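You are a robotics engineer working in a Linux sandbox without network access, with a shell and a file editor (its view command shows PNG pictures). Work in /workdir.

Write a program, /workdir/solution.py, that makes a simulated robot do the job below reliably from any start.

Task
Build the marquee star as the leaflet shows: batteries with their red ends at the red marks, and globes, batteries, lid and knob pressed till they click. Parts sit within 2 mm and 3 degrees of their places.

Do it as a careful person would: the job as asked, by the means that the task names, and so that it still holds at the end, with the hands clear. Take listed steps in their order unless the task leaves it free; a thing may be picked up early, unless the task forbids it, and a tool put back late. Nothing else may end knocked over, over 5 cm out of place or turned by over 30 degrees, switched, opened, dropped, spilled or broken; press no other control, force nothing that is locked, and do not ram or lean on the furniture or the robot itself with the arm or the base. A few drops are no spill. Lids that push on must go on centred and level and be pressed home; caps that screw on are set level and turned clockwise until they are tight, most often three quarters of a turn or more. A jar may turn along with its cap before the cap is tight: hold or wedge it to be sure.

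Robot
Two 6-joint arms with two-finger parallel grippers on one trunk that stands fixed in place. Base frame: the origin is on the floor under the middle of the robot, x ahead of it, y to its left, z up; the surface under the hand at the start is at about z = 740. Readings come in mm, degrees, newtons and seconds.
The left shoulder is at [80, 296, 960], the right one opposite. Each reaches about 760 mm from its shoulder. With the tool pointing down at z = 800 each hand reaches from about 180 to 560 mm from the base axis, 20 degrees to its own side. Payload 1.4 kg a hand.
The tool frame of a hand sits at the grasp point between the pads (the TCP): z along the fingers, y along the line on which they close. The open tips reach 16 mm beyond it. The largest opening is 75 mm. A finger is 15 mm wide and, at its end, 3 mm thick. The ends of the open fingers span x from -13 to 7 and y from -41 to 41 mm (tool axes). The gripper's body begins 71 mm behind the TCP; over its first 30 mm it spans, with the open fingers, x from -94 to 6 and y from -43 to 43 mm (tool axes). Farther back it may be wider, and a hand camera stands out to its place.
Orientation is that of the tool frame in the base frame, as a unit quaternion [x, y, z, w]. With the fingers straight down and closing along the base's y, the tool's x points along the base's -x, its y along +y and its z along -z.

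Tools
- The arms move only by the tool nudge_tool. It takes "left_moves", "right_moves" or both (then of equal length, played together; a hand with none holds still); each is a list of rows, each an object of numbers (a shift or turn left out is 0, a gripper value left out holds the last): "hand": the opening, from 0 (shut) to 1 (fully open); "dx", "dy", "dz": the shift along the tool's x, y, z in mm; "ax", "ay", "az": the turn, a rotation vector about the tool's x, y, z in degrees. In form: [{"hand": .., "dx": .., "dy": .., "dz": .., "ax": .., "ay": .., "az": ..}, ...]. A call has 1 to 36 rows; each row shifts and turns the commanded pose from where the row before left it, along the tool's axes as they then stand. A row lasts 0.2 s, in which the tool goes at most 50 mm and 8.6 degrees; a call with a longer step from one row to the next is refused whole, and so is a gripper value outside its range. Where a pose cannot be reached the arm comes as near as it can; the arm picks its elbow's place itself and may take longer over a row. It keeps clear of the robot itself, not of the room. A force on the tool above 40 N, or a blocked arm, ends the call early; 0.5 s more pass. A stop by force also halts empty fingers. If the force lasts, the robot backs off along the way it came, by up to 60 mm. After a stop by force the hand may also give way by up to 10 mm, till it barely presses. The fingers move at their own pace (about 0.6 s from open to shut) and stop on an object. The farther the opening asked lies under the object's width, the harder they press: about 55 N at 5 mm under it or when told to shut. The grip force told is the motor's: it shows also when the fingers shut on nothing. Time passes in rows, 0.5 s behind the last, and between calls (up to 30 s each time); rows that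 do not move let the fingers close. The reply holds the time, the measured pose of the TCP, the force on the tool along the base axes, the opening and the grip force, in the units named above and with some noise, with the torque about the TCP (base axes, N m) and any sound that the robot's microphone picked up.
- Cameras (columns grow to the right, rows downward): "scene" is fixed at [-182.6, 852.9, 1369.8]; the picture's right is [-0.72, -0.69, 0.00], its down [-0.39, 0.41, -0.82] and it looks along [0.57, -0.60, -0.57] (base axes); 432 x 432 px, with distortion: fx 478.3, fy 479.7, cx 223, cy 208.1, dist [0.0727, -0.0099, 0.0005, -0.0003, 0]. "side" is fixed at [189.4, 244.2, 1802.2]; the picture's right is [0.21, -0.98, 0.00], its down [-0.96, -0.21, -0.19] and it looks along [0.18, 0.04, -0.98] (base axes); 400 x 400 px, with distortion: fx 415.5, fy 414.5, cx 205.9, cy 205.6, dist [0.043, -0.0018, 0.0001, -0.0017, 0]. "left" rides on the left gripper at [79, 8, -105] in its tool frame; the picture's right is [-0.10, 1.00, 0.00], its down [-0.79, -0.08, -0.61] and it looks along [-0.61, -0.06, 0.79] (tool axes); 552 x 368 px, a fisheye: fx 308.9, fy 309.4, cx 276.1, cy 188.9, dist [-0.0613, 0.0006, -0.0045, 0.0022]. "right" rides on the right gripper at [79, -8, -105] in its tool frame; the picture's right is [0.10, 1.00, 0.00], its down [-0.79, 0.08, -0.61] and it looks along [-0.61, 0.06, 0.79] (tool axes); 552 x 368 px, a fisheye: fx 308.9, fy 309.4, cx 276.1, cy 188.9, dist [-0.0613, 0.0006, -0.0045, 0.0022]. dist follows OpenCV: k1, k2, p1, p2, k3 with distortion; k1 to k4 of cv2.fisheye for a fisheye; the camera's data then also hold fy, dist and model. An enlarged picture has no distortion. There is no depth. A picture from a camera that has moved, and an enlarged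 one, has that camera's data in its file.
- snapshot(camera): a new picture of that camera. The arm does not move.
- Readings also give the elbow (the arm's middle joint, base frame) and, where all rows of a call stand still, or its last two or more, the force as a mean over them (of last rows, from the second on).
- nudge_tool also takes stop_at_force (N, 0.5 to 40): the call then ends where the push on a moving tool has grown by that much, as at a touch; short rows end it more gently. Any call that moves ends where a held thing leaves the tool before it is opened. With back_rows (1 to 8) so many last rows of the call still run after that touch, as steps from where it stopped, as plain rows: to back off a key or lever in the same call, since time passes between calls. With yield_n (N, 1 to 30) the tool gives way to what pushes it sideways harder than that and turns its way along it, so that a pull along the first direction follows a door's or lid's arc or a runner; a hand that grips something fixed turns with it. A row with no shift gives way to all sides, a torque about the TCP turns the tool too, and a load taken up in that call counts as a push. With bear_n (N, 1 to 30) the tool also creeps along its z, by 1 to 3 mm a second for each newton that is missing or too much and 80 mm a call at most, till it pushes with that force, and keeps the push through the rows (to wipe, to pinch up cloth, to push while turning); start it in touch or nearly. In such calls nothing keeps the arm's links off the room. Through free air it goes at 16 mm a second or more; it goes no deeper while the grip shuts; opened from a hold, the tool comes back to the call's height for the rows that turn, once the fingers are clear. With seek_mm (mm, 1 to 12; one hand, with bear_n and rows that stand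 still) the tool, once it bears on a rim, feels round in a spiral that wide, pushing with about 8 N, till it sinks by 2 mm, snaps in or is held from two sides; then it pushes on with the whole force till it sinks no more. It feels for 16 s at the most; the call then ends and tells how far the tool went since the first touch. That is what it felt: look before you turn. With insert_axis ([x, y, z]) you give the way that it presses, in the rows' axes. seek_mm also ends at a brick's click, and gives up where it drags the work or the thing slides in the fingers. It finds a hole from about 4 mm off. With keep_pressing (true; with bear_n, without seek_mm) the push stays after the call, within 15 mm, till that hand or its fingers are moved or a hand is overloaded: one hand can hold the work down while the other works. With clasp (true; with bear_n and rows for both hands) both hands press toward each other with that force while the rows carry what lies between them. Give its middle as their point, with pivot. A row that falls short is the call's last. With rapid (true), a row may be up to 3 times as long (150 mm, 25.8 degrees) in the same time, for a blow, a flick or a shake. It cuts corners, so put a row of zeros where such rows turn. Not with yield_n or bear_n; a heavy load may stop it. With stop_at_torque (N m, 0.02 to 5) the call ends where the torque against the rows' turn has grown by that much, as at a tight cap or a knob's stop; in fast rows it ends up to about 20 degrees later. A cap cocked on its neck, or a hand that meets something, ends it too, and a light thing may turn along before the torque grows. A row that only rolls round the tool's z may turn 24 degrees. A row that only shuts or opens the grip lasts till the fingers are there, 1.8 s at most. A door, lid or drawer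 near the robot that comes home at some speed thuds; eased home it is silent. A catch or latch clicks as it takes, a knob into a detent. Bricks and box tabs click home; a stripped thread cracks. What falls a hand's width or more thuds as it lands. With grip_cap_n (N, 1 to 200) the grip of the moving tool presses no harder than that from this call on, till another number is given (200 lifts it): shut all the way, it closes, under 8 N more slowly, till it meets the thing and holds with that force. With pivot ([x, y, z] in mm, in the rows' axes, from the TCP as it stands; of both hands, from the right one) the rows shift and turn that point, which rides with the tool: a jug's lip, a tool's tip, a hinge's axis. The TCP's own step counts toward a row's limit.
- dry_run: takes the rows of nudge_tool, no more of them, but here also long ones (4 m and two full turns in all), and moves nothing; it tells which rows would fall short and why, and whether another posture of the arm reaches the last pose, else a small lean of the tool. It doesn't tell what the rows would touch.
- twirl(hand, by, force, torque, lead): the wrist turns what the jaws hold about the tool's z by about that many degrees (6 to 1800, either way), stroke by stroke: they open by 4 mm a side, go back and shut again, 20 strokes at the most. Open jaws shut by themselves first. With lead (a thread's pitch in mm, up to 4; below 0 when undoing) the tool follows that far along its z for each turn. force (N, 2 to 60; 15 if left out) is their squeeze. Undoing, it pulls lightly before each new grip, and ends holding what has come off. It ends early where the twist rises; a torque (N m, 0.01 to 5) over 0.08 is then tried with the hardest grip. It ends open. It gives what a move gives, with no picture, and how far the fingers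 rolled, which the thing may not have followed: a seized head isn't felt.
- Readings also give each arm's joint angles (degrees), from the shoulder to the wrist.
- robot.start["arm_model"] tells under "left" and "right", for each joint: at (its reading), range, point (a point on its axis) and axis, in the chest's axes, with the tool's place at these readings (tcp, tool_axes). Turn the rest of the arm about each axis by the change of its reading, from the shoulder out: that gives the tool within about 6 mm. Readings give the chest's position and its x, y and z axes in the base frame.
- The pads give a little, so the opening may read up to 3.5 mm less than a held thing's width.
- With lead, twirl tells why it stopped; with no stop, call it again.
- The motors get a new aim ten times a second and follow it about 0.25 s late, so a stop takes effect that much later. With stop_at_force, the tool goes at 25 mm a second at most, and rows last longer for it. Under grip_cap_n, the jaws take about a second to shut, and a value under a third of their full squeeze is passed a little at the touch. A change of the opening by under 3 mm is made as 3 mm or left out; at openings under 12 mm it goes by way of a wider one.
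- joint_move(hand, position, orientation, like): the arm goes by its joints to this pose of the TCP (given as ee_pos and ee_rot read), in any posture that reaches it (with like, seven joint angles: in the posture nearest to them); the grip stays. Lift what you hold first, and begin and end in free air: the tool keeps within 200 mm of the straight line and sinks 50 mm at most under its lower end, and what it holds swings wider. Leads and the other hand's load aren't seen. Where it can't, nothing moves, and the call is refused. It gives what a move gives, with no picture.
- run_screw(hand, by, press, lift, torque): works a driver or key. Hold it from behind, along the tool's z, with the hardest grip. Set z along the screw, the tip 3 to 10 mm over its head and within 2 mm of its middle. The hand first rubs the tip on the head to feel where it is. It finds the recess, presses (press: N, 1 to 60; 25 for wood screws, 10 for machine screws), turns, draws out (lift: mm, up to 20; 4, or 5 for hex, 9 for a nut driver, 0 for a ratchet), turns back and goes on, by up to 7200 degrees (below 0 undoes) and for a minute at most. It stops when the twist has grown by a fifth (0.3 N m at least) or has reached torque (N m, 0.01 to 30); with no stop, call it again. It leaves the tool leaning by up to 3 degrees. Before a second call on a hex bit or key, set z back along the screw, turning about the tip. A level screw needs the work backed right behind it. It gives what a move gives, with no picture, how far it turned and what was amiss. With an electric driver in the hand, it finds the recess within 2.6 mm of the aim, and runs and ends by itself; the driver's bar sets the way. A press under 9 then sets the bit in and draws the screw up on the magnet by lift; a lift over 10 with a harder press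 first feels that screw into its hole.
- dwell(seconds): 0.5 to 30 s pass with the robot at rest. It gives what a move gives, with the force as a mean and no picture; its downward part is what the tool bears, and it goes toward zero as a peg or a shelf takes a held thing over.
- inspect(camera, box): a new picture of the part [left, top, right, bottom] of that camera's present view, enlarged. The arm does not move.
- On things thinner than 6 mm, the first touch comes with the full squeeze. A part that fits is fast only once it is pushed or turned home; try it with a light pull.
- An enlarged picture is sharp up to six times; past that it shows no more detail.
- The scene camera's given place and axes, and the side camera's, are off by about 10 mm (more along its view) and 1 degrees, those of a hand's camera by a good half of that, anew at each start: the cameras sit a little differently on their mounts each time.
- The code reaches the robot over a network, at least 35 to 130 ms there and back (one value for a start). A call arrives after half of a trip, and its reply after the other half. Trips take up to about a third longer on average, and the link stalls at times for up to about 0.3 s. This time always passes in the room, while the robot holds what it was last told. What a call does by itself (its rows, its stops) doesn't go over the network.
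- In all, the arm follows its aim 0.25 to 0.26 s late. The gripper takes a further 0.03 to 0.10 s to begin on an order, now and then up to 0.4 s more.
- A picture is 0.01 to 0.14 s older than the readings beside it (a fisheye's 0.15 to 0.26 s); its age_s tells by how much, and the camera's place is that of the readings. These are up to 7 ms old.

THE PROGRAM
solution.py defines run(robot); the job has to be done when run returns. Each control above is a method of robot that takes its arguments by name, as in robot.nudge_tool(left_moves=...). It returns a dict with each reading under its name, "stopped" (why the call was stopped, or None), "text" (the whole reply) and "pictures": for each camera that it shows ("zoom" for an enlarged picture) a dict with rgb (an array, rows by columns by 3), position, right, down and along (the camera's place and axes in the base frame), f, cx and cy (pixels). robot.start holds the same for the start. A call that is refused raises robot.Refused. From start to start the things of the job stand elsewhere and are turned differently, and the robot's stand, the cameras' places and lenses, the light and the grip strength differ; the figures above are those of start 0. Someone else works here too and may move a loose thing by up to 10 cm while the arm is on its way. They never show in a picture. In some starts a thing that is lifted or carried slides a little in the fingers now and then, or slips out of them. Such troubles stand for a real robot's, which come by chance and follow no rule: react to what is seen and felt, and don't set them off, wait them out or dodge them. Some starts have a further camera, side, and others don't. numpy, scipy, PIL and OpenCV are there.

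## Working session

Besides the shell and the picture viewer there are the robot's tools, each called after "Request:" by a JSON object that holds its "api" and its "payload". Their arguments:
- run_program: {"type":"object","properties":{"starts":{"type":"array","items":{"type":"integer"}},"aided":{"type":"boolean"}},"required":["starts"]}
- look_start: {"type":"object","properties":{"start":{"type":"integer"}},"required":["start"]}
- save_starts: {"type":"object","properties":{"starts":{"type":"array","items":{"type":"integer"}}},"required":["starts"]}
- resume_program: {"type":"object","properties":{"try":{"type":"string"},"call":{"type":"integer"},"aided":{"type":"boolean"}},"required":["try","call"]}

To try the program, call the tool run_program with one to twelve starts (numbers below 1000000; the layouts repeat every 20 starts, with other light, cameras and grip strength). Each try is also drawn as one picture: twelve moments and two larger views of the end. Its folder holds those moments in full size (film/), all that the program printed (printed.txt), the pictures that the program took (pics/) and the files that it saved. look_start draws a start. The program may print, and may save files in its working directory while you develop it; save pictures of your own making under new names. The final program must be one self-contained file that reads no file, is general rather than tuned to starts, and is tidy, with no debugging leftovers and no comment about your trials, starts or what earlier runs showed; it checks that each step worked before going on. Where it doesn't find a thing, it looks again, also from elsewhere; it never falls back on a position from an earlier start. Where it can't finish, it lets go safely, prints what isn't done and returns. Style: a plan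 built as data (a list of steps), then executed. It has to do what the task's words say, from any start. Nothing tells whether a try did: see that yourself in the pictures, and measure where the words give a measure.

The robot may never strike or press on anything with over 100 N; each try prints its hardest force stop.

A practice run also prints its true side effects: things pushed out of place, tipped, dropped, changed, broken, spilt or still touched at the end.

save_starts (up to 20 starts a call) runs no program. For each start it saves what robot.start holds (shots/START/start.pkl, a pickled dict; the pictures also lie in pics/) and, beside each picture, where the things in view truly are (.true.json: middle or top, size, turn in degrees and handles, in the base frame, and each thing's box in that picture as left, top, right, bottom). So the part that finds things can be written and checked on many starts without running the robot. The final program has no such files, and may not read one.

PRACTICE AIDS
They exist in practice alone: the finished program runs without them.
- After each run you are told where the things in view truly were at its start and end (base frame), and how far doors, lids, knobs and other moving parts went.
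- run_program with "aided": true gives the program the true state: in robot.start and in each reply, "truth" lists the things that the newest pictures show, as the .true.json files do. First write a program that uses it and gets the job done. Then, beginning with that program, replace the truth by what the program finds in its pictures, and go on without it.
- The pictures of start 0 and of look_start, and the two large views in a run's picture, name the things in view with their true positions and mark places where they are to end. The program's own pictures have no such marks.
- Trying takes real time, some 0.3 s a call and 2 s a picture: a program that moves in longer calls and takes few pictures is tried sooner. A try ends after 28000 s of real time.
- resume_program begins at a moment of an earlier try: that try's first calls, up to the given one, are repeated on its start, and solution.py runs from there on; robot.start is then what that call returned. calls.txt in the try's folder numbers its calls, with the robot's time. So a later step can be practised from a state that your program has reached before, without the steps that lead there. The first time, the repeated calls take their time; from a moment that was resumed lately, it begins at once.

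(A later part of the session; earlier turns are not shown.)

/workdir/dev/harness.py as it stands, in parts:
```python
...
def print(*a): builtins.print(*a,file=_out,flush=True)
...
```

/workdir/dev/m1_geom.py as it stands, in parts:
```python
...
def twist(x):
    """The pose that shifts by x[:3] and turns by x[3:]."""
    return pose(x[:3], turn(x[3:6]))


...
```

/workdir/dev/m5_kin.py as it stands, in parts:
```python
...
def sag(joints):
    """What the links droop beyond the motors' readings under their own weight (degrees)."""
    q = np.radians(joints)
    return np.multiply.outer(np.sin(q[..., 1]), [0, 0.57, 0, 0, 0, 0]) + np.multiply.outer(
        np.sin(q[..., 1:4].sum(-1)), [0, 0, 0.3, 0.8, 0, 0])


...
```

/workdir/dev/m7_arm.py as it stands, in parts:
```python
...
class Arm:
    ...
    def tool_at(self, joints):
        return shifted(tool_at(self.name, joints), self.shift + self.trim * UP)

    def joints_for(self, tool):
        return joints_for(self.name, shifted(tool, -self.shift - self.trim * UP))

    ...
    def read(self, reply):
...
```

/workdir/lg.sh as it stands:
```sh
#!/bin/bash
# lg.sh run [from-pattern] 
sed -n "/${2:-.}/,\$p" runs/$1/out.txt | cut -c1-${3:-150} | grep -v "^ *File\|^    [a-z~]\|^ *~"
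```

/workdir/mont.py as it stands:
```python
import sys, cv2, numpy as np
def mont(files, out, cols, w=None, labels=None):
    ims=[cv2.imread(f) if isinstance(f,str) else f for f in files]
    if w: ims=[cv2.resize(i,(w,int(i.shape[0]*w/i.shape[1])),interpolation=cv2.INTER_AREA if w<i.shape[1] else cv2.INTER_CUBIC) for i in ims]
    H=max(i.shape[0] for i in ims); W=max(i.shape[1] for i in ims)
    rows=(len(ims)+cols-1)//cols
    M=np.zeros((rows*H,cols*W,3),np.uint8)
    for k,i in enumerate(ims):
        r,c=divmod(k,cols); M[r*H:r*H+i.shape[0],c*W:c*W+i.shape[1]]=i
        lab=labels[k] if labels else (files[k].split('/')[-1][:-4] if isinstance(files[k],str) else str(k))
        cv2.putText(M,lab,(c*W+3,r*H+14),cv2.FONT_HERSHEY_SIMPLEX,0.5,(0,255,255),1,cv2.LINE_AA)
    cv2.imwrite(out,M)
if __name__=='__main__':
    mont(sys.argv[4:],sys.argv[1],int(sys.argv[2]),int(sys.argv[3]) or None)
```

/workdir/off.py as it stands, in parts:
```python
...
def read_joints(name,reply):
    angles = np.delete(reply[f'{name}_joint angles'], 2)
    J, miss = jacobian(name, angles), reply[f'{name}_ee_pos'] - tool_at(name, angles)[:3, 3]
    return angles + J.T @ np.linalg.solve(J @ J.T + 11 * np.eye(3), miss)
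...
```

```bash
cd /workdir && for r in $(ls runs | tail -2); do echo == $r; ./lg.sh $r . 190 | grep -v settle; done
```

```text
== 017_start0
restored, off 10.484627436061313
 113    0.0 LEG white globe at the top: right cost 9.3 last False w 24.6 take [548.62 -68.29 764.52] z [ 0.6   0.44 -0.67] put [451.2  -74.78 773.43] z [-0.1   0.56 -0.82]
 116  235.4 sight white globe share 0.81 length 61 off [ 4.88  2.49  5.76 -1.58  1.45 -0.1 ] at [552.84 -68.26 751.32] axis [-0.78 -0.62 -0.08] error 7.0 [f001]
 116  235.4 sight white globe share 0.94 length 84 off [-1.49  2.44  4.33 -1.53  1.73 -0.1 ] at [553.69 -67.57 757.75] axis [-0.78 -0.61 -0.08] error 0.5 [f002]
 116  235.4 take changes by [ 1.96 -2.67 -4.48 -1.08 -1.73 -1.08] cost 3.3
 118  243.0 gripped width 23.2 for 24.6 miss [2.1  1.81 1.94] force [-0.68 -0.63  0.82]
 119  245.6 lifted width 23.2 force [ 0.7  0.4 -1.3]
 122  254.4 held white globe share 0.74 length 63 off [ 1.03  0.22  2.43  0.08 -0.32 -0.01] in tool [ 2.59 -0.16 10.64] [f003]
 122  254.4 set-down changes by [-2.57  0.18  1.35  0.13 -0.12  0.13] costs [1.02 1.01 1.01 1.  ] tilt 10
 124  259.4 set down miss [ 2.22  1.08 -4.96] force [-2.  -1.   1.1]
 125  260.8 relaxed miss [ 2.45  0.5  -5.17] force [ 0.41 -0.02  1.87]
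 127  265.1 LEG white globe at the top: left cost 0.8 last True w 24.6 take [450.98 -67.03 774.88] z [ 0.17 -0.3  -0.94] put [524.75 278.41 780.65] z [ 0.03  0.33 -0.94]
 130  278.1 sight white globe share 1.00 length 87 off [-0.33 -2.36  3.67  0.    0.    0.  ] at [452.71 -72.95 767.27] axis [0. 0. 1.] error -3.7 [f004]
 130  278.1 sight white globe share 1.00 length 88 off [-0.41 -2.2   0.19  0.    0.    0.  ] at [452.62 -72.78 763.79] axis [0. 0. 1.] error -0.2 [f005]
 130  278.1 take changes by [-1.59 -1.46  0.58  0.   -0.   -0.  ] cost 0.3
 132  285.5 gripped width 23.2 for 24.6 miss [ 0.53  1.49 -0.5 ] force [-2.22  2.37  1.13]
 133  288.1 lifted width 23.2 force [ 0.5  0.2 -0.9]
 136  296.9 board share 0.58 length 1381 off [-2.86  0.44 -0.67 -0.13 -0.45  0.06] [f006]
 137  296.9 held white globe share 0.55 length 71 off [ 0.62 -0.89  0.3  -2.52  0.55 -1.06] in tool [-1.31  0.06 13.25] [f007]
 137  296.9 seat share 0.57 length 95 off [-0.9   0.35  0.4  -0.04  0.05 -0.36] [f008]
 137  296.9 put changes by [ 0.88 -0.47 -1.27 -1.82  1.87  0.66] cost 1.1 seen miss [-0.99  0.8  38.81]
 139  300.6 held white globe share 0.75 length 69 off [ 0.51 -0.98 -0.76  0.83 -0.11 -0.58] in tool [-2.12 -0.03 14.31] [f009]
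 139  300.6 seat share 0.74 length 92 off [-0.03  0.8   0.54 -0.04  0.1   0.15] [f010]
 139  300.6 put changes by [ 0.72 -0.61 -1.5   0.45 -0.75 -0.17] cost 1.7 seen miss [-1.12 -0.41 13.03]
 141  306.6 above miss [-0.33  0.24 13.15] force [ 0.6  -0.08  0.66]
 142  308.3 down click False miss [-0.24  0.05  7.04] force [0.8 0.  6.7]
 143  310.1 bear click False miss [-0.98  1.04  6.43] force [-2.32 -0.03  7.59]
 146  313.1 held white globe share 0.73 length 73 off [ 0.1  -0.18 -0.15  0.24 -0.02 -0.2 ] in tool [-2.26 -0.04 14.52] [f011]
 146  313.1 seat share 0.61 length 27 off [-2.14 -0.59  0.12  0.   -0.   -0.36] [f012]
 146  313.1 put changes by [-1.55  0.65  0.29  0.14 -0.19 -0.05] cost 1.6 seen miss [ 0.11 -1.09 13.19]
 150  324.4 above miss [ 0.31  0.66 12.34] force [-1.46  0.7   0.95]
 151  326.2 down click False miss [0.99 1.9  0.23] force [-0.8 -0.1  4. ]
 152  328.0 bear click False miss [ 0.1   2.1  -0.61] force [-2.28  0.01  6.73]
 153  329.8 press 7: click False miss [ 0.05  2.01 -1.2 ] force [-2.99  0.3  10.1 ] width 23.2
 154  331.6 REPLY heard: snap
 154  331.6 press 11: click True miss [-0.78  1.56 -2.87] force [ 0.82 -0.2  14.74] width 23.2
 155  333.4 relaxed miss [ 0.74  1.98 -0.35] force [-0.19 -0.4   0.68]
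 159  340.4 board share 0.54 length 1489 off [-0.71  0.39 -0.61 -0.07 -0.4   0.25] [f013]
 160  340.4 check white globe share 0.64 length 88 off [-0.44  0.04  1.17 -1.36 -0.66 -0.88] [f014]
 161  342.0 CHECKPOINT c3
 161  342.0 LEG pink globe on the left: left cost 9.5 last False w 24.6 take [457.12  -0.04 767.07] z [ 0.13 -0.07 -0.99] put [438.    11.05 770.25] z [-0.   -0.09 -1.  ]
 163  350.4 sight pink globe share 1.00 length 91 off [-4.81 -4.32 -0.9   2.22  5.43 -0.03] at [455.75  -4.18 759.95] axis [ 0.88 -0.47 -0.03] error -1.6 [f015]
 163  350.4 take changes by [-0.41 -4.3  -3.19  0.19  5.42  2.21] cost inf
 163  350.4 TROUBLE the pink globe has to be taken another way
 163  350.4 LEG pink globe on the left: right cost 9.6 last False w 24.6 take [454.63  -3.58 767.21] z [ 0.12 -0.07 -0.99] put [438.     8.44 767.16] z [ 0.    0.17 -0.98]
 166  366.4 sight pink globe share 0.01 length 76 off [ 0.29 -4.29 -8.33 -0.    0.   -0.  ] at [446.37  -4.   758.29] axis [ 0.88 -0.47 -0.03] error 0.0 [f016]
 166  366.4 TROUBLE the pink globe is not where it was
Traceback (most recent call last):
<run_path>.Trouble: the pink globe is not where it was

real 203.76408553123474 cpu 18.645798825
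== 018_start3
restored, off 5.305955620378191
 110    0.0 LEG rim round the liner: left cost 0.0 last True w 3.6 take [438.09 438.94 773.54] z [-0. -0. -1.] put [492.63 161.26 771.2 ] z [-0.01 -0.   -1.  ]
 112  235.4 sight rim share 0.95 length 673 off [ 0.22  0.95 -2.14  0.62  0.07 -0.21] at [480.7  388.87 741.42] axis [ 0.01 -0.01  1.  ] error 4.6 [f001]
 112  235.4 sight rim share 0.77 length 1141 off [-0.21  1.1   4.12  0.9  -0.2  -0.21] at [480.27 388.88 747.69] axis [ 0.01 -0.01  1.  ] error -1.7 [f002]
 112  235.4 take changes by [-0.58  0.41 -3.34 -0.25 -0.89  0.21] cost 0.1
 114  240.7 gripped width 2.0 for 3.6 miss [-0.11 -0.86 -2.05] force [0.12 0.41 1.63]
 115  243.3 lifted width 1.7 force [-1.9 -0.9 -0.9]
 117  248.1 board share 0.90 length 678 off [-0.5   0.01 -1.84 -0.27 -0.22 -0.06] [f003]
 118  248.1 held rim share 0.80 length 1097 off [-0.1  -0.66 -0.73 -0.21  0.55 -0.35] in tool [ 43.19 -50.68  29.43] [f004]
 118  248.1 put changes by [ 0.63  1.04  0.46  0.09 -0.58 -0.16] cost 0.0 seen miss [-0.92  1.68 39.17]
 120  251.6 held rim share 0.76 length 826 off [-0.47  0.07 -0.7  -0.03  0.87 -0.03] in tool [ 43.35 -50.24  30.12] [f005]
 120  251.6 put changes by [ 0.1  -0.03 -0.37  0.75 -0.44 -0.03] cost 0.1 seen miss [-0.1  -0.89 12.93]
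 120  251.6 above miss [-0.83  0.15 12.93] force [-0.47  0.57  0.87]
 121  253.5 down click False miss [-0.16 -0.36 -1.26] force [0.6 1.  2.3]
 122  255.3 bear click False miss [-0.39  1.62 -3.53] force [-0.61  0.6   7.23]
 123  257.0 press 6: click False miss [-0.51  2.14 -4.07] force [-2.03  0.43  8.  ] width 2.0
 124  258.8 relaxed miss [ 0.5   0.94 -1.24] force [ 1.51 -0.61  0.93]
 128  265.6 board share 0.92 length 629 off [-0.12  0.2  -2.   -0.4  -0.31  0.04] [f006]
 129  265.6 check rim share 0.88 length 644 off [-0.23 -0.12 -0.12  0.25 -0.01  0.11] [f007]
 130  266.9 CHECKPOINT c2
 130  266.9 LEG white globe at the top: right cost 11.0 last False w 24.6 take [ 553.96 -105.7   770.63] z [ 0.16  0.19 -0.97] put [ 462.   -183.56  767.16] z [ 0.    0.17 -0.98]
 133  285.2 sight white globe share 1.00 length 90 off [ 4.84 -0.38  2.79  1.63  7.04 -0.03] at [ 557.74 -101.78  757.32] axis [ 0.66  0.75 -0.04] error 1.0 [f008]
 133  285.2 take changes by [-3.26 -0.35  4.37  0.28  7.04  1.61] cost inf
 133  285.2 TROUBLE the white globe has to be taken another way
 133  285.2 LEG white globe at the top: right cost 11.0 last False w 24.6 take [ 561.38 -359.09  768.63] z [ 0.22 -0.09 -0.97] put [ 498.   -268.89  769.89] z [-0.   -0.26 -0.97]
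 135  298.3 sight white globe share 0.96 length 92 off [ 3.03 -2.86  0.53  8.34 12.05  5.74] at [ 565.95 -357.81  754.05] axis [-0.65  0.4  -0.65] error -1.8 [f009]
 135  298.3 take changes by [  2.74   2.62   5.06  -2.   -12.45   7.46] cost 1.2
 137  302.2 sight white globe share 0.81 length 91 off [  0.74   0.26   1.24  -8.62 -31.6   -3.98] at [ 565.42 -357.79  750.93] axis [-0.92  0.37 -0.16] error 1.4 [f010]
 137  302.2 take changes by [-5.92  0.47  1.62  1.69 32.09 -6.32] cost inf
 137  302.2 TROUBLE the white globe has to be taken another way
 137  302.2 LEG white globe at the top: right cost 9.7 last False w 24.6 take [ 557.71 -354.65  760.94] z [ 0.64 -0.26 -0.72] put [463.58 -86.73 773.43] z [ 0.37 -0.44 -0.82]
 139  313.9 sight white globe share 0.84 length 79 off [  2.53   0.16  -0.92  -4.53 -15.95  -0.07] at [ 566.57 -358.43  749.94] axis [-0.95  0.3   0.12] error 2.4 [f011]
 139  313.9 take changes by [-4.25 -0.59  1.37 -2.6  15.94 -3.72] cost 0.6
 141  318.0 sight white globe share 0.81 length 87 off [-1.61  0.27  1.29  3.33  4.26 -0.29] at [ 565.45 -358.35  754.06] axis [-0.93  0.36  0.05] error -1.8 [f012]
 141  318.0 take changes by [ 1.84  0.16 -0.47  1.92 -4.25  2.74] cost 0.9
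 144  327.2 gripped width 23.0 for 24.6 miss [ 0.59 -0.61 -0.38] force [-0.77 -0.21  1.15]
 145  329.9 lifted width 23.0 force [ 0.7 -0.5 -1.1]
 148  339.3 held white globe share 0.71 length 61 off [ 2.63 -0.35 -4.46  4.55 -1.16  0.2 ] in tool [-1.34  0.34 16.16] [f013]
 148  339.3 set-down changes by [ 1.65 -1.17 -4.09 -2.61 -1.3  -3.73] costs [1.53 1.37 1.18 1.  ] tilt 20
 150  344.6 set down miss [-0.3  -0.36 -7.85] force [-0.4 -0.7  1.3]
 151  345.9 relaxed miss [-0.39 -1.02 -8.48] force [-1.4  -1.83  1.67]
 153  350.2 LEG white globe at the top: left cost 1.2 last True w 24.6 take [460.51 -85.94 774.88] z [ 0.26 -0.22 -0.94] put [549.17  99.24 778.38] z [-0.01 -0.35 -0.94]
 156  368.6 sight white globe share 0.99 length 82 off [  3.5   -4.71  -4.51  39.51  72.56 -47.33] at [467.15 -93.3  759.09] axis [ 0.53 -0.83  0.18] error -0.8 [f014]
 156  368.6 take changes by [-14.56  -5.58  16.69 -22.08  76.17   8.04] cost inf
 156  368.6 TROUBLE the white globe has to be taken another way
 156  368.6 LEG white globe at the top: right cost 8.7 last False w 24.6 take [469.35 -96.7  769.6 ] z [-0.18  0.28 -0.94] put [460.96 -86.09 771.31] z [ 0.59 -0.49 -0.64]
 159  389.2 sight white globe share 0.92 length 93 off [-0.73  2.62 -0.88 -0.26 11.6   0.02] at [468.81 -91.04 758.86] axis [ 0.55 -0.84 -0.02] error -0.6 [f015]
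 159  389.2 take changes by [-1.48  2.65  0.58  0.13 11.6  -0.23] cost inf
 159  389.2 TROUBLE the white globe has to be taken another way
 159  389.2 LEG white globe at the top: right cost 9.5 last False w 24.6 take [472.69 -96.99 767.97] z [-0.32  0.5  -0.81] put [463.58 -86.73 773.43] z [ 0.37 -0.44 -0.82]
 161  405.7 sight white globe share 0.96 length 67 off [ -0.02  -0.51   1.57   0.8  -15.09  -0.09] at [469.24 -92.63 758.28] axis [ 0.52 -0.82  0.24] error 0.0 [f016]
 161  405.7 take changes by [-1.86  0.59 -0.52  0.45 15.09  0.65] cost 0.4
 163  409.7 sight white globe share 0.97 length 73 off [  0.1    0.19  -0.67   0.73 -21.35  -0.33] at [469.07 -92.   758.05] axis [ 0.43 -0.7   0.58] error 0.3 [f017]
 163  409.7 take changes by [-4.95 -0.14  1.05  0.36 21.36  0.52] cost 0.0
 165  413.8 sight white globe share 1.00 length 89 off [ 0.44  0.11  0.3  -0.47 19.97  0.22] at [469.43 -92.37 758.12] axis [ 0.51 -0.82  0.26] error 0.2 [f018]
 165  413.8 take changes by [  4.6   -0.16   0.72  -0.21 -19.98  -0.3 ] cost 0.4
 168  423.8 gripped width 23.0 for 24.6 miss [ 0.4   0.11 -1.23] force [-0.46 -0.66  2.09]
 169  426.4 lifted width 23.0 force [-0.4 -0.9 -1. ]
 171  431.4 held white globe share 0.82 length 60 off [ 1.73 -0.28 -3.43  0.58  6.53  0.01] in tool [-2.07  0.26 15.53] [f019]
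 171  431.4 set-down changes by [ 0.29 -0.4  -3.67 -0.46  6.5  -0.65] costs [2.42 1.38 1.17 1.  ] tilt 20
 173  436.6 set down miss [-0.12  1.09 -2.59] force [-1.1 -1.8  1.7]
 174  437.9 relaxed miss [-0.39  1.21 -2.71] force [-0.92 -1.61  1.4 ]
 176  442.2 LEG white globe at the top: left cost 1.2 last True w 24.6 take [461.46 -82.17 774.88] z [ 0.17 -0.3  -0.94] put [549.17  99.24 778.38] z [-0.01 -0.35 -0.94]
 179  460.9 sight white globe share 0.99 length 87 off [-3.    1.54  0.23  0.    0.    0.  ] at [460.51 -84.19 763.83] axis [0. 0. 1.] error -0.2 [f020]
 179  460.9 take changes by [ 2.66 -1.83 -0.97  0.   -0.   -0.  ] cost 0.3
 181  467.5 gripped width 22.7 for 24.6 miss [ 0.71 -0.06  0.86] force [ 1.24 -0.67  2.4 ]
 182  470.0 lifted width 22.7 force [ 0.   0.  -0.2]
 184  474.2 board share 0.92 length 1286 off [ 2.25  0.45 -1.02 -0.41  0.15  0.1 ] [f021]
 185  474.2 held white globe share 0.87 length 69 off [ 0.47 -0.57 -1.44 -1.42 -1.57 -0.62] in tool [ 0.35  0.1  14.77] [f022]
 185  474.2 seat share 0.81 length 50 off [ 0.24  0.24  0.4  -0.01 -0.13 -0.13] [f023]
 185  474.2 put changes by [-3.95  0.73 -3.08  0.51  2.38 -0.19] cost 0.7 seen miss [-3.18 -2.57 30.18]
 187  478.0 held white globe share 0.79 length 68 off [ 0.28 -0.22 -0.26  0.37  1.11  0.02] in tool [ 0.11  0.23 15.11] [f024]
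 187  478.0 seat share 0.80 length 88 off [-0.51  0.55 -0.01  0.05 -0.03 -0.15] [f025]
 187  478.0 put changes by [ 0.83  0.18 -0.5  -0.78 -0.92  0.26] cost 0.4 seen miss [ 1.29 -0.75 12.65]
 192  492.2 above miss [ 0.88 -0.01 16.26] force [-2.13  0.59  0.41]
 193  494.2 down click False miss [ 3.57 -1.31  7.29] force [2.6 0.  6. ]
 194  495.9 bear click False miss [ 3.35 -0.15  6.08] force [-3.45  1.14  6.36]
 197  498.9 held white globe share 0.86 length 69 off [-0.2   0.11  0.14 -0.55 -0.93 -0.41] in tool [ 0.25  0.11 14.91] [f026]
 197  498.9 seat share 0.82 length 46 off [-0.04 -0.32  0.53 -0.11 -0.1   0.17] [f027]
 197  498.9 put changes by [-0.25  0.02 -0.27  0.6   0.84 -0.2 ] cost 0.7 seen miss [ 0.72  4.57 20.12]
 198  501.8 above miss [-0.01  0.11 12.55] force [ 1.78 -0.23  0.62]
 199  503.3 down click False miss [ 0.44 -0.36  0.79] force [-1.   0.6  2.9]
 200  505.1 bear click False miss [ 0.43  0.88 -0.94] force [-0.16  0.17  5.93]
 201  506.8 press 7: click False miss [ 0.07  0.87 -2.02] force [-1.19  0.66  8.06] width 22.7
 202  508.6 REPLY heard: snap
 202  508.6 press 11: click True miss [-0.43  1.32 -4.56] force [-2.62  0.57 13.66] width 22.7
 203  510.4 relaxed miss [ 0.37  1.15 -0.04] force [-5.19  1.4  -0.77]
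 207  517.2 board share 0.94 length 1377 off [ 0.65  0.57 -1.08 -0.44  0.16  0.04] [f028]
 208  517.2 check white globe share 0.73 length 87 off [-0.44  1.24  2.76 -0.37 -0.14  0.8 ] [f029]
 209  518.6 CHECKPOINT c3
 209  518.6 LEG pink globe on the left: right cost 6.9 last False w 24.6 take [ 517.71 -191.43  770.13] z [ 0.51 -0.45 -0.73] put [348.73  -9.58 767.43] z [ 0.44 -0.37 -0.82]
 212  537.4 sight pink globe share 0.98 length 81 off [ 3.77  2.41 -6.41  0.04  1.47 -0.  ] at [ 526.97 -202.83  757.4 ] axis [-0.75  0.66  0.01] error 0.9 [f030]
 212  537.4 take changes by [-2.18 -2.41  6.54  0.03 -1.47  0.03] cost 2.3
 214  544.4 gripped width 23.0 for 24.6 miss [-0.96 -0.49 -2.19] force [0.3  0.29 1.13]
 215  547.0 lifted width 23.0 force [-1.  -0.5 -0.9]
 218  557.1 held pink globe share 0.88 length 57 off [ 1.32 -0.08 -1.74  0.06 -0.57 -0.69] in tool [-1.88  0.06 13.27] [f031]
 218  557.1 set-down changes by [ 2.04 -0.06 -1.25 -0.03 -0.7  -0.03] costs [0.97 0.98 0.99 1.  ] tilt 10
 220  562.2 set down miss [ 0.34 -0.53 -1.55] force [ 0.1 -1.4  2.4]
 221  563.6 relaxed miss [ 0.61 -1.03 -1.33] force [-0.14 -0.21  1.17]
 223  567.9 LEG pink globe on the left: left cost 0.1 last True w 24.6 take [351.3  -13.14 769.55] z [ 0.09  0.   -1.  ] put [512.6  143.98 780.39] z [ 0.08 -0.01 -1.  ]
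 226  584.1 sight pink globe share 1.00 length 78 off [ -2.09   1.35  -0.94 -82.34   2.02 157.25] at [350.26 -11.79 756.66] axis [-0.82  0.04  0.57] error -4.4 [f032]
 226  584.1 sight pink globe share 0.95 length 83 off [-1.56  1.31 -6.18  0.    0.    0.  ] at [350.78 -11.83 751.42] axis [0. 0. 1.] error 6.2 [f033]
 226  584.1 take changes by [ 1.56  1.31 -0.14  0.    0.    0.  ] cost 0.0
 229  594.6 gripped width 22.7 for 24.6 miss [0.13 0.29 1.13] force [0.   0.38 0.94]
 230  597.1 lifted width 22.7 force [ 0.2  0.3 -2.2]
 232  601.7 board share 0.78 length 1266 off [-2.38 -0.82 -1.62 -0.41 -0.17 -0.03] [f034]
 233  601.7 held pink globe share 0.89 length 65 off [-0.47  0.07 -0.24 -0.21 -0.61 -0.56] in tool [ 1.    0.1  13.39] [f035]
 233  601.7 seat share 0.82 length 26 off [-0.1   0.08  0.03  0.    0.01  0.  ] [f036]
 233  601.7 put changes by [ 0.17  2.41 -0.7   0.19  0.31 -0.01] cost 0.1 seen miss [ 2.76 -0.36 41.06]
 237  611.0 held pink globe share 0.74 length 66 off [-0.32 -0.03  0.37 -0.2  -0.12  0.48] in tool [ 1.29  0.07 13.  ] [f037]
 237  611.0 seat share 0.00 length 0 off [0. 0. 0. 0. 0. 0.]
 237  611.0 put changes by [-0.32 -0.02  0.4  -0.19  0.12  0.02] cost 0.7 seen miss [-0.68 -1.06 13.15]
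 239  616.6 above miss [ 0.22 -0.09 14.33] force [-0.38  0.16  0.84]
 240  618.6 down click False miss [ 0.53 -0.36  1.07] force [1.5 0.  4.8]
 241  620.3 bear click False miss [ 0.36  0.44 -0.38] force [-0.32 -0.07  6.61]
 242  622.1 press 7: click False miss [ 0.52  0.86 -1.04] force [ 1.39 -0.43 10.47] width 22.7
 243  623.9 REPLY heard: snap
 243  623.9 press 11: click True miss [ 0.15  1.67 -3.33] force [ 0.88 -0.72 13.89] width 22.7
 244  625.6 relaxed miss [0.97 1.86 0.42] force [-0.39 -0.17  1.59]
 248  632.3 board share 0.82 length 1246 off [ 0.33  0.35 -1.57 -0.3  -0.16 -0.03] [f038]
 249  632.3 check pink globe share 0.80 length 84 off [-1.19  0.19  2.84  0.53  0.11  0.5 ] [f039]
 250  633.7 CHECKPOINT c4
 250  633.7 LEG pink globe on the right: right cost 10.6 last False w 24.6 take [ 585.58 -157.78  771.89] z [ 0.3  -0.02 -0.95] put [ 462.   -186.1   769.58] z [ 0.    0.34 -0.94]
 253  646.9 sight pink globe share 1.00 length 90 off [ 2.69 -4.    5.95 -1.16  0.31 -0.05] at [ 594.84 -162.28  757.53] axis [ 1.   -0.03 -0.05] error 0.8 [f040]
 253  646.9 take changes by [-4.98 -4.08  3.83 -0.4   0.31 -1.09] cost 0.3
 257  659.2 gripped width 23.0 for 24.6 miss [2.43 0.4  1.91] force [0.62 0.08 1.76]
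 258  661.8 lifted width 23.0 force [-0.7 -0.4 -2.2]
 260  668.0 held pink globe share 0.78 length 70 off [ 0.85 -0.06  0.24  0.25 -0.97  0.05] in tool [ 2.44 -0.14 14.71] [f041]
 260  668.0 set-down changes by [-2.62  0.12 -2.68 -0.12  0.7  -0.34] costs [0.3  0.31 0.32 0.33] tilt 90
 262  673.3 set down miss [ 0.78  1.51 -2.6 ] force [-1.2  0.   3.9]
 263  674.6 relaxed miss [ 0.85  1.34 -1.9 ] force [-0.27 -0.4   1.85]
 265  679.0 LEG pink globe on the right: left cost 7.3 last False w 24.6 take [ 462.82 -172.18  766.79] z [ 0.   -0.71 -0.71] put [360.04 -17.44 767.43] z [ 0.5   0.29 -0.82]
 268  695.8 sight pink globe share 0.86 length 72 off [ 0.39  3.9   0.29 -0.23 -0.28  0.43] at [ 458.96 -180.36  757.88] axis [0.   1.   0.01] error 0.4 [f042]
 268  695.8 take changes by [ 0.12 -3.93 -0.22 -0.16  0.28 -0.16] cost 1.7
 270  702.5 gripped width 23.0 for 24.6 miss [-0.04 -0.32 -2.9 ] force [0.42 0.1  1.25]
 271  705.1 lifted width 23.0 force [ 0.5  0.9 -1.6]
 273  712.3 held pink globe share 0.86 length 59 off [-0.04 -0.09 -1.86 -0.02 -0.01 -0.04] in tool [-2.8   0.09 12.71] [f043]
 273  712.3 set-down changes by [ 2.74 -0.11 -0.72 -0.06  0.27 -0.06] costs [1.03 1.02 1.01 1.  ] tilt 10
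 275  717.4 set down miss [ 1.69 -1.95  0.3 ] force [-0.9  1.8  3.3]
 276  718.7 relaxed miss [ 1.97 -1.67  0.7 ] force [-0.59  1.25  2.02]
 278  723.0 LEG pink globe on the right: left cost 0.5 last True w 24.6 take [363.56 -17.19 769.42] z [ 0.17  0.   -0.98] put [510.48  43.1  779.81] z [ 0.17  0.03 -0.99]
 280  729.8 sight pink globe share 0.94 length 85 off [-2.   -1.68 -2.36  0.    0.    0.  ] at [363.65 -18.87 755.24] axis [0. 0. 1.] error 2.4 [f044]
 280  729.8 take changes by [ 1.97 -1.68 -0.35  0.    0.    0.  ] cost 0.1
 282  736.0 gripped width 23.0 for 24.6 miss [ 0.48 -0.04 -1.52] force [0.23 0.48 2.28]
 283  738.6 lifted width 23.0 force [-0.2  0.2 -0.9]
 285  742.4 board share 0.83 length 1267 off [ 0.58  0.89 -0.76 -0.51 -0.29  0.13] [f045]
 286  742.4 held pink globe share 0.63 length 68 off [ 0.39  0.08 -1.43 -1.36 -1.39 -0.27] in tool [ 0.02  0.06 12.57] [f046]
 286  742.4 seat share 0.79 length 26 off [ 0.06 -0.25  0.02  0.01 -0.01  0.08] [f047]
 286  742.4 put changes by [-1.36 -1.03 -1.3  -1.36  1.72  0.25] cost 1.9 seen miss [ 0.25 -1.54 37.68]
 292  757.4 held pink globe share 0.61 length 69 off [ 0.02 -0.03 -0.09  0.32 -0.25  0.92] in tool [ 0.02  0.02 12.66] [f048]
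 292  757.4 seat share 0.00 length 0 off [0. 0. 0. 0. 0. 0.]
 292  757.4 put changes by [-0.05  0.11 -0.09  0.32  0.25 -0.04] cost 1.8 seen miss [ 1.71  0.35 14.06]
 293  760.4 above miss [ 0.1   0.63 13.  ] force [ 1.7  -1.13  0.37]
 294  762.1 down click False miss [0.1  0.54 4.54] force [ 5.  -2.2  6.7]
 295  763.9 bear click False miss [-0.51  1.83  3.5 ] force [-3.58  1.67  5.37]
 296  765.6 press 7: click False miss [-0.26  2.28  2.75] force [ 1.93 -0.96  9.8 ] width 23.0
 297  767.4 press 11: click False miss [-0.91  2.35  0.86] force [ 0.13 -0.33 14.18] width 23.0
 298  769.2 press 15: click False miss [-0.99  1.49 -0.47] force [ 0.68 -0.48 19.14] width 23.0
 299  770.9 press 19: click False miss [-1.24  2.07 -2.3 ] force [-2.17  1.11 23.  ] width 23.0
 300  772.7 REPLY stops so far: 1 / stopped in row 6 (left hand): the arm was blocked; the commanded pose is now the measured one
Traceback (most recent call last):
<run_path>.Trouble: stopped in row 6 (left hand): the arm was blocked; the commanded pose is now the measured one

real 920.2975268363953 cpu 94.762852506
```

```bash
cd /workdir && R=runs/018_start3; python3 mont.py v/a.png 4 450 $R/f045.jpg $R/f046.jpg $R/f047.jpg $R/f048.jpg $R/f032.jpg $R/f037.jpg $R/f024.jpg $R/f017.jpg; sed -n '1,3p;84,120p' runs/015_start0/calls.txt | cut -c1-100; grep settle $R/out.txt | tail -8
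```

```text
1 0.1 s snapshot
2 0.9 s inspect
3 5.4 s nudge_tool
84 171.1 s nudge_tool
85 173.7 s nudge_tool
86 173.8 s inspect
87 174.0 s inspect
88 179.0 s nudge_tool
89 179.1 s inspect
90 182.1 s nudge_tool
91 182.2 s inspect
92 185.3 s nudge_tool
93 187.1 s nudge_tool
94 189.7 s nudge_tool
95 194.5 s nudge_tool
96 194.6 s inspect
97 194.8 s inspect
98 198.1 s nudge_tool
99 200.9 s nudge_tool
100 203.7 s nudge_tool
101 206.4 s nudge_tool
102 206.5 s inspect
103 206.7 s inspect
104 208.6 s nudge_tool
105 210.4 s nudge_tool
106 212.2 s nudge_tool
107 214.0 s nudge_tool
108 215.8 s nudge_tool
109 218.4 s nudge_tool
110 220.9 s nudge_tool
111 221.1 s inspect
112 221.2 s inspect
113 222.4 s dwell
114 229.6 s nudge_tool
115 235.9 s nudge_tool
116 235.9 s inspect
117 242.1 s nudge_tool
118 242.9 s nudge_tool
119 243.0 s inspect
 269  700.8    settle 0 [-0.13  0.64 -1.43] turn 0.32
 281  734.3    settle 0 [ 0.3  -0.47 -0.87] turn 0.24
 287  746.4    settle 0 [-3.55  2.85 -6.72] turn 1.01
 288  749.1    settle 1 [ 1.84 -0.15  3.46] turn 0.63
 289  751.9    settle 2 [0.44 0.24 2.95] turn 0.25
 290  754.6    settle 3 [-2.26  1.13 -4.16] turn 0.50
 291  757.4    settle 4 [ 0.55 -1.62  1.15] turn 0.35
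 293  760.4    settle 0 [ 0.1   0.63 -0.  ] turn 0.31
```

View /workdir/v/a.png

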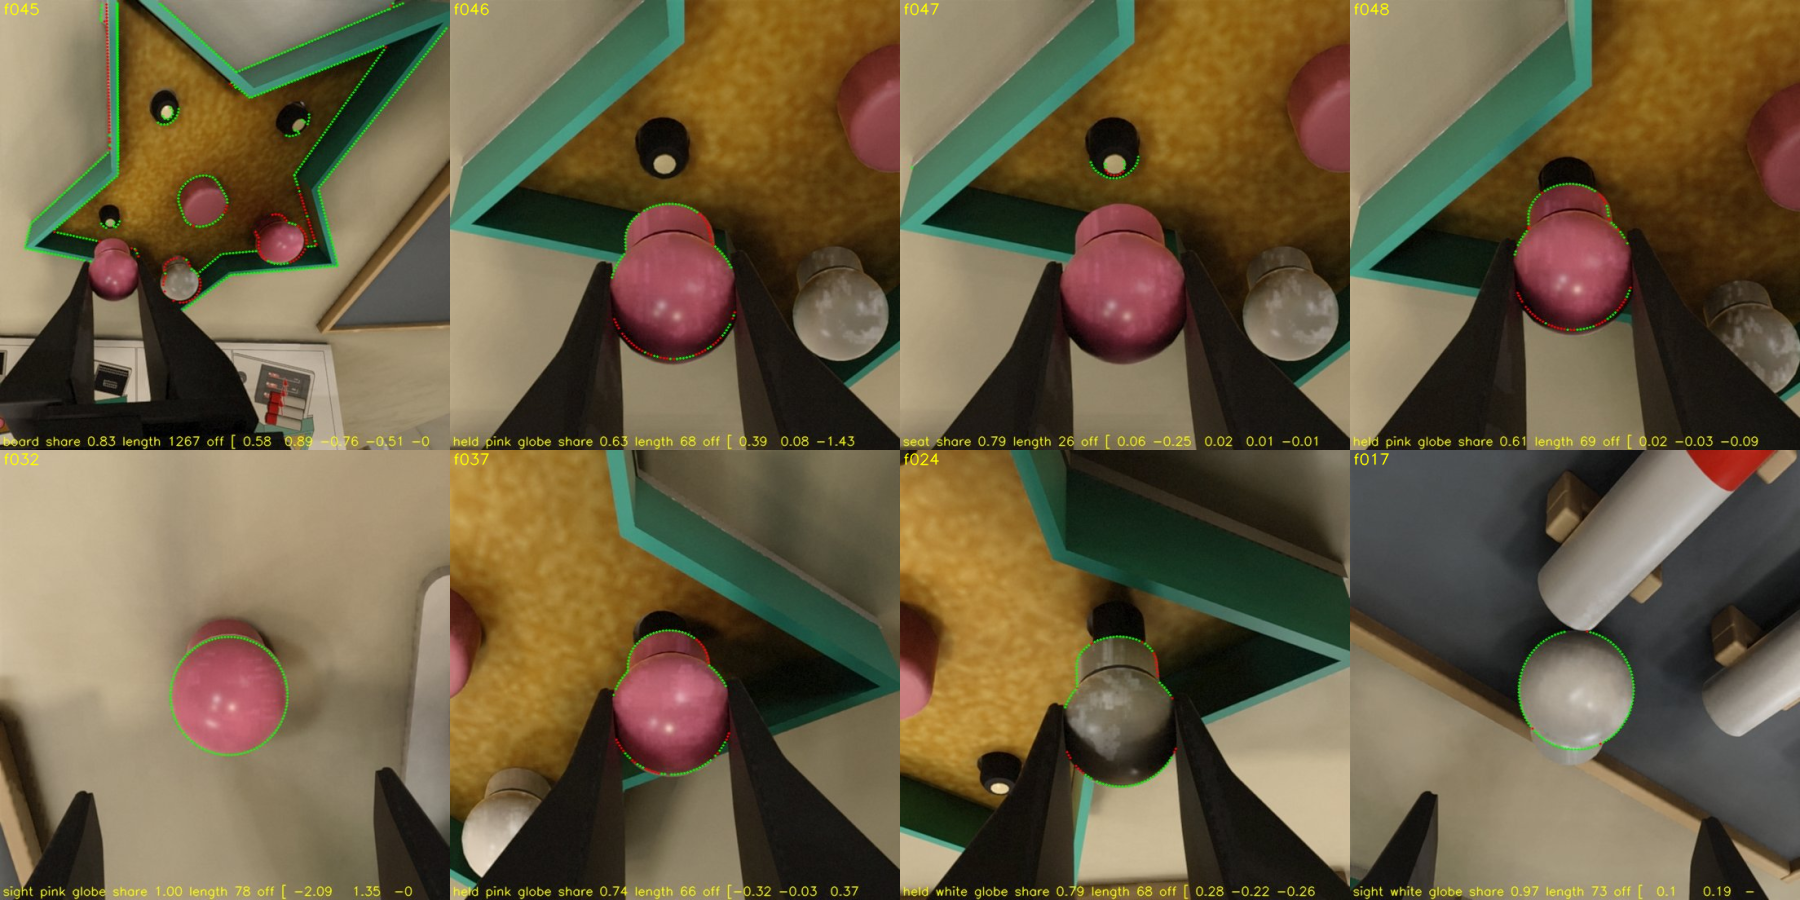

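```bash
cd /workdir && R=runs/018_start3; python3 - <<'EOF'
import cv2,numpy as np
R='runs/018_start3'
a=[cv2.resize(cv2.imread(f'{R}/f0{n}.jpg')[170:490,130:450],None,fx=2.5,fy=2.5,interpolation=cv2.INTER_CUBIC) for n in (46,48)]
cv2.imwrite('v/a.png',np.hstack(a))
EOF
```

```text
(no output)
```

View /workdir/v/a.png

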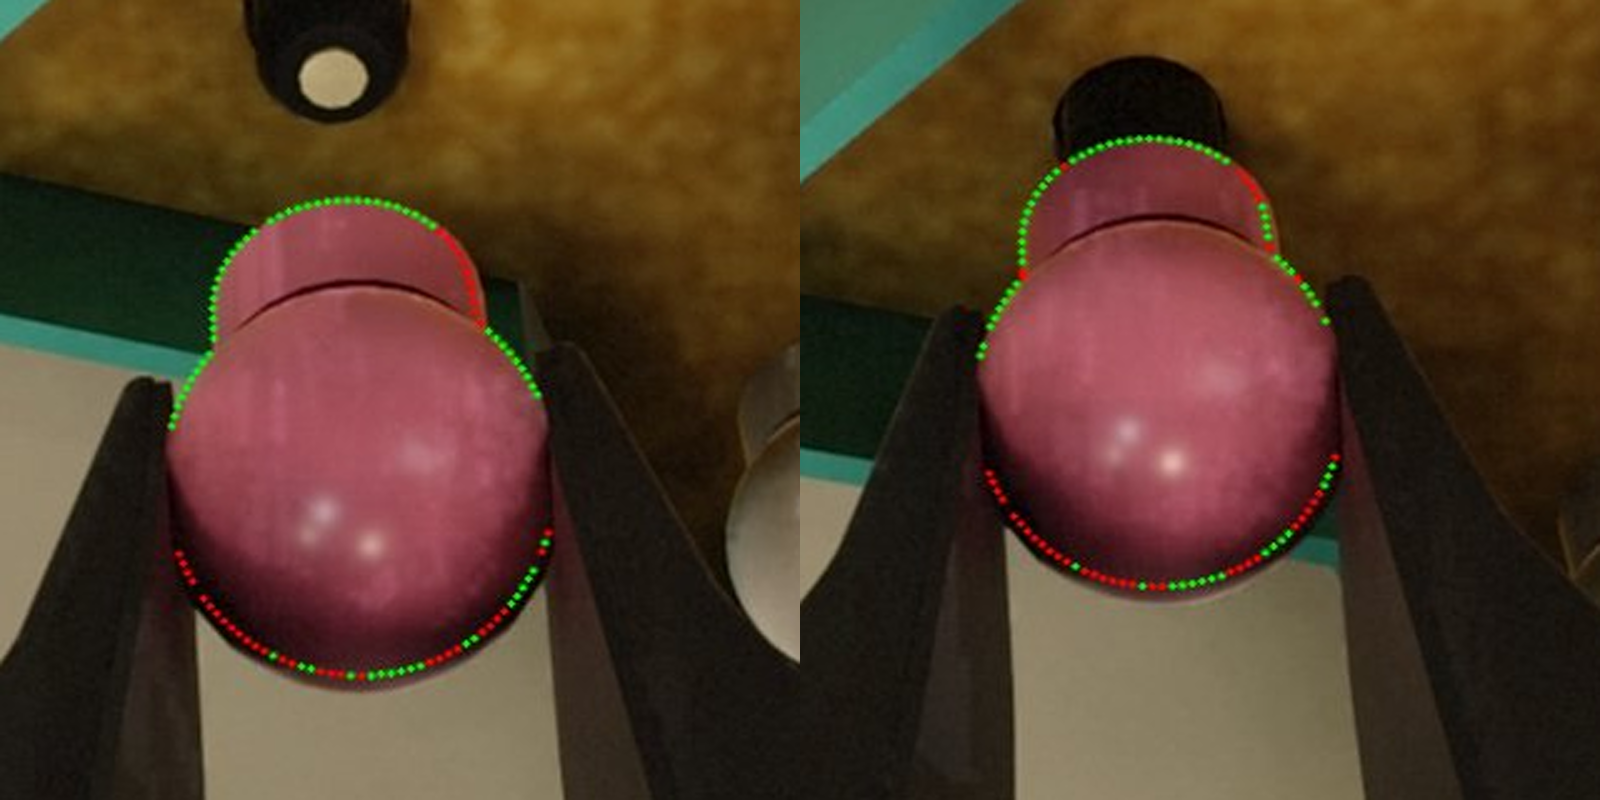

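```bash
cd /workdir && cat > t.py <<'EOF'
exec(open('off.py').read())
L=[x for x in pickle.load(open('runs/018_start3/log.pkl','rb')) if x[0]!='fit']
st=pickle.load(open('runs/013_start3/c1.pkl','rb'))
n=110; name='left'; cmd=None
a=st['arms'][0]; cmd=tool_at(name,a['aim']-sag(a['aim']))
for nm,kw,r in L:
    n+=1
    if nm!='nudge_tool' or 'left_moves' not in kw: continue
    Q=[]
    for row in kw['left_moves']:
        cmd=cmd@twist(np.array([row[k] for k in('dx','dy','dz','ax','ay','az')])); Q.append(joints_for(name,cmd))
    Q=np.array(Q); q=read_joints(name,r)
    if 284<=n<=296 or 186<=n<=193:
        print(n,'q',q,'lag',Q[-1]-q,'F',r['left_mean force'] if 'left_mean force' in r else '')
        print('    J2 rows',np.round(Q[-14:,1]-Q[-1,1],2))
EOF
python3 t.py
```

```text
186 q [ 22.49  62.6   49.29  57.29  72.5  -67.4 ] lag [ 0.12  0.68 -0.86  0.66  0.14 -0.03] F [0.61, 0.14, 0.4]
    J2 rows [-2.7  -2.18 -2.18 -0.92 -0.92 -0.92 -0.71 -0.4  -0.28 -0.14  0.    0.    0.  ]
188 q [ 21.88  61.3   52.62  54.82  71.5  -68.2 ] lag [ 0.33  0.31 -0.95  0.59  0.37  0.27] F [2.66, -0.79, 0.05]
    J2 rows [-0.07 -1.81 -1.81 -0.56 -0.49 -0.41 -0.27 -0.11  0.    0.    0.  ]
189 q [ 21.93  60.69  52.18  54.98  71.59 -68.2 ] lag [ 0.36  0.77 -0.68  0.49  0.35  0.35] F [-0.7, 0.43, 0.16]
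    J2 rows [-0.83 -1.81 -1.81 -0.56 -0.49 -0.41 -0.26 -0.11  0.    0.    0.  ]
190 q [ 22.1   61.17  51.19  55.81  71.7  -68.  ] lag [ 0.24  0.49  0.42 -0.39  0.26  0.22] F [-4.11, 1.55, -0.03]
    J2 rows [-1.01 -1.81 -1.81 -0.56 -0.49 -0.41 -0.26 -0.11  0.    0.    0.  ]
191 q [ 22.11  61.21  52.63  54.63  71.6  -68.09] lag [ 0.19  0.36 -0.32  0.24  0.31  0.27] F [0.92, -0.06, 0.55]
    J2 rows [-0.89 -1.86 -1.86 -0.58 -0.51 -0.43 -0.28 -0.11  0.    0.    0.  ]
192 q [ 21.95  60.67  52.32  55.04  71.51 -68.2 ] lag [ 0.29  0.8  -0.18  0.    0.4   0.39] F [-2.13, 0.59, 0.41]
    J2 rows [-0.87 -1.85 -1.85 -0.58 -0.5  -0.43 -0.27 -0.11  0.    0.    0.  ]
193 q [ 21.97  61.54  52.73  53.31  71.51 -68.1 ] lag [ 0.27  1.08  1.56 -1.68  0.4   0.29] F 
    J2 rows [-1.29 -1.06 -0.82 -0.56 -0.29  0.    0.  ]
284 q [29.79 61.62 46.   60.09 95.31 38.3 ] lag [ 0.35  1.27 -1.08  0.54  0.41  0.37] F [1.24, -0.34, 0.69]
    J2 rows [-14.09 -11.05  -8.01  -4.95  -1.86  -1.86  -0.58  -0.36  -0.15  -0.12  -0.06   0.     0.     0.  ]
287 q [29.66 67.62 41.51 61.8  95.31 38.  ] lag [ 0.36  0.98 -2.1   0.85  0.23  0.4 ] F [4.7, -2.37, 2.64]
    J2 rows [-3.69 -1.56 -1.56 -0.33 -0.22 -0.11 -0.25 -0.2  -0.15 -0.08  0.    0.    0.  ]
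288 q [29.61 66.47 41.4  61.42 95.19 37.9 ] lag [ 0.41  1.91 -2.5   1.36  0.24  0.52] F [0.43, -0.4, 0.78]
    J2 rows [-0.79 -1.79 -1.79 -0.53 -0.36 -0.18 -0.13 -0.06  0.    0.    0.  ]
289 q [29.53 67.   40.51 62.31 94.89 37.9 ] lag [ 0.52  1.85 -2.04  0.82  0.51  0.59] F [-2.6, 1.73, 0.75]
    J2 rows [-1.11 -1.74 -1.74 -0.51 -0.33 -0.16 -0.11 -0.05  0.    0.    0.  ]
290 q [29.75 67.18 41.79 61.4  95.28 37.9 ] lag [ 0.39  1.8  -3.18  1.54  0.26  0.66] F [0.16, 0.37, 0.5]
    J2 rows [-0.96 -1.79 -1.79 -0.54 -0.36 -0.17 -0.12 -0.05  0.    0.    0.  ]
291 q [29.85 67.06 40.77 61.79 95.28 38.2 ] lag [ 0.24  1.99 -2.87  1.53  0.17  0.44] F [1.45, -0.5, 0.7]
    J2 rows [-0.92 -1.76 -1.76 -0.51 -0.33 -0.15 -0.11 -0.05  0.    0.    0.  ]
293 q [29.38 67.56 40.08 62.5  94.51 37.9 ] lag [ 0.46  1.53 -2.1   0.87  0.43  0.53] F [1.7, -1.13, 0.37]
    J2 rows [-0.88 -1.71 -1.71 -0.49 -0.32 -0.14 -0.1  -0.05  0.    0.    0.  ]
294 q [29.39 67.91 41.31 60.91 94.5  37.9 ] lag [ 0.46  2.   -1.09 -0.52  0.44  0.54] F 
    J2 rows [-0.65 -0.53 -0.38 -0.2   0.    0.  ]
295 q [29.33 67.72 41.92 60.62 94.59 37.9 ] lag [ 0.22  3.95 -1.8   1.43  0.37  0.21] F [-3.58, 1.67, 5.37]
    J2 rows [-1.32 -0.88 -0.44  0.    0.    0.  ]
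296 q [29.27 67.77 41.99 60.51 94.61 37.9 ] lag [ 0.21  4.53 -0.75  1.1   0.59  0.24] F [1.93, -0.96, 9.8]
    J2 rows [-0.47 -0.32 -0.16  0.    0.    0.  ]
```

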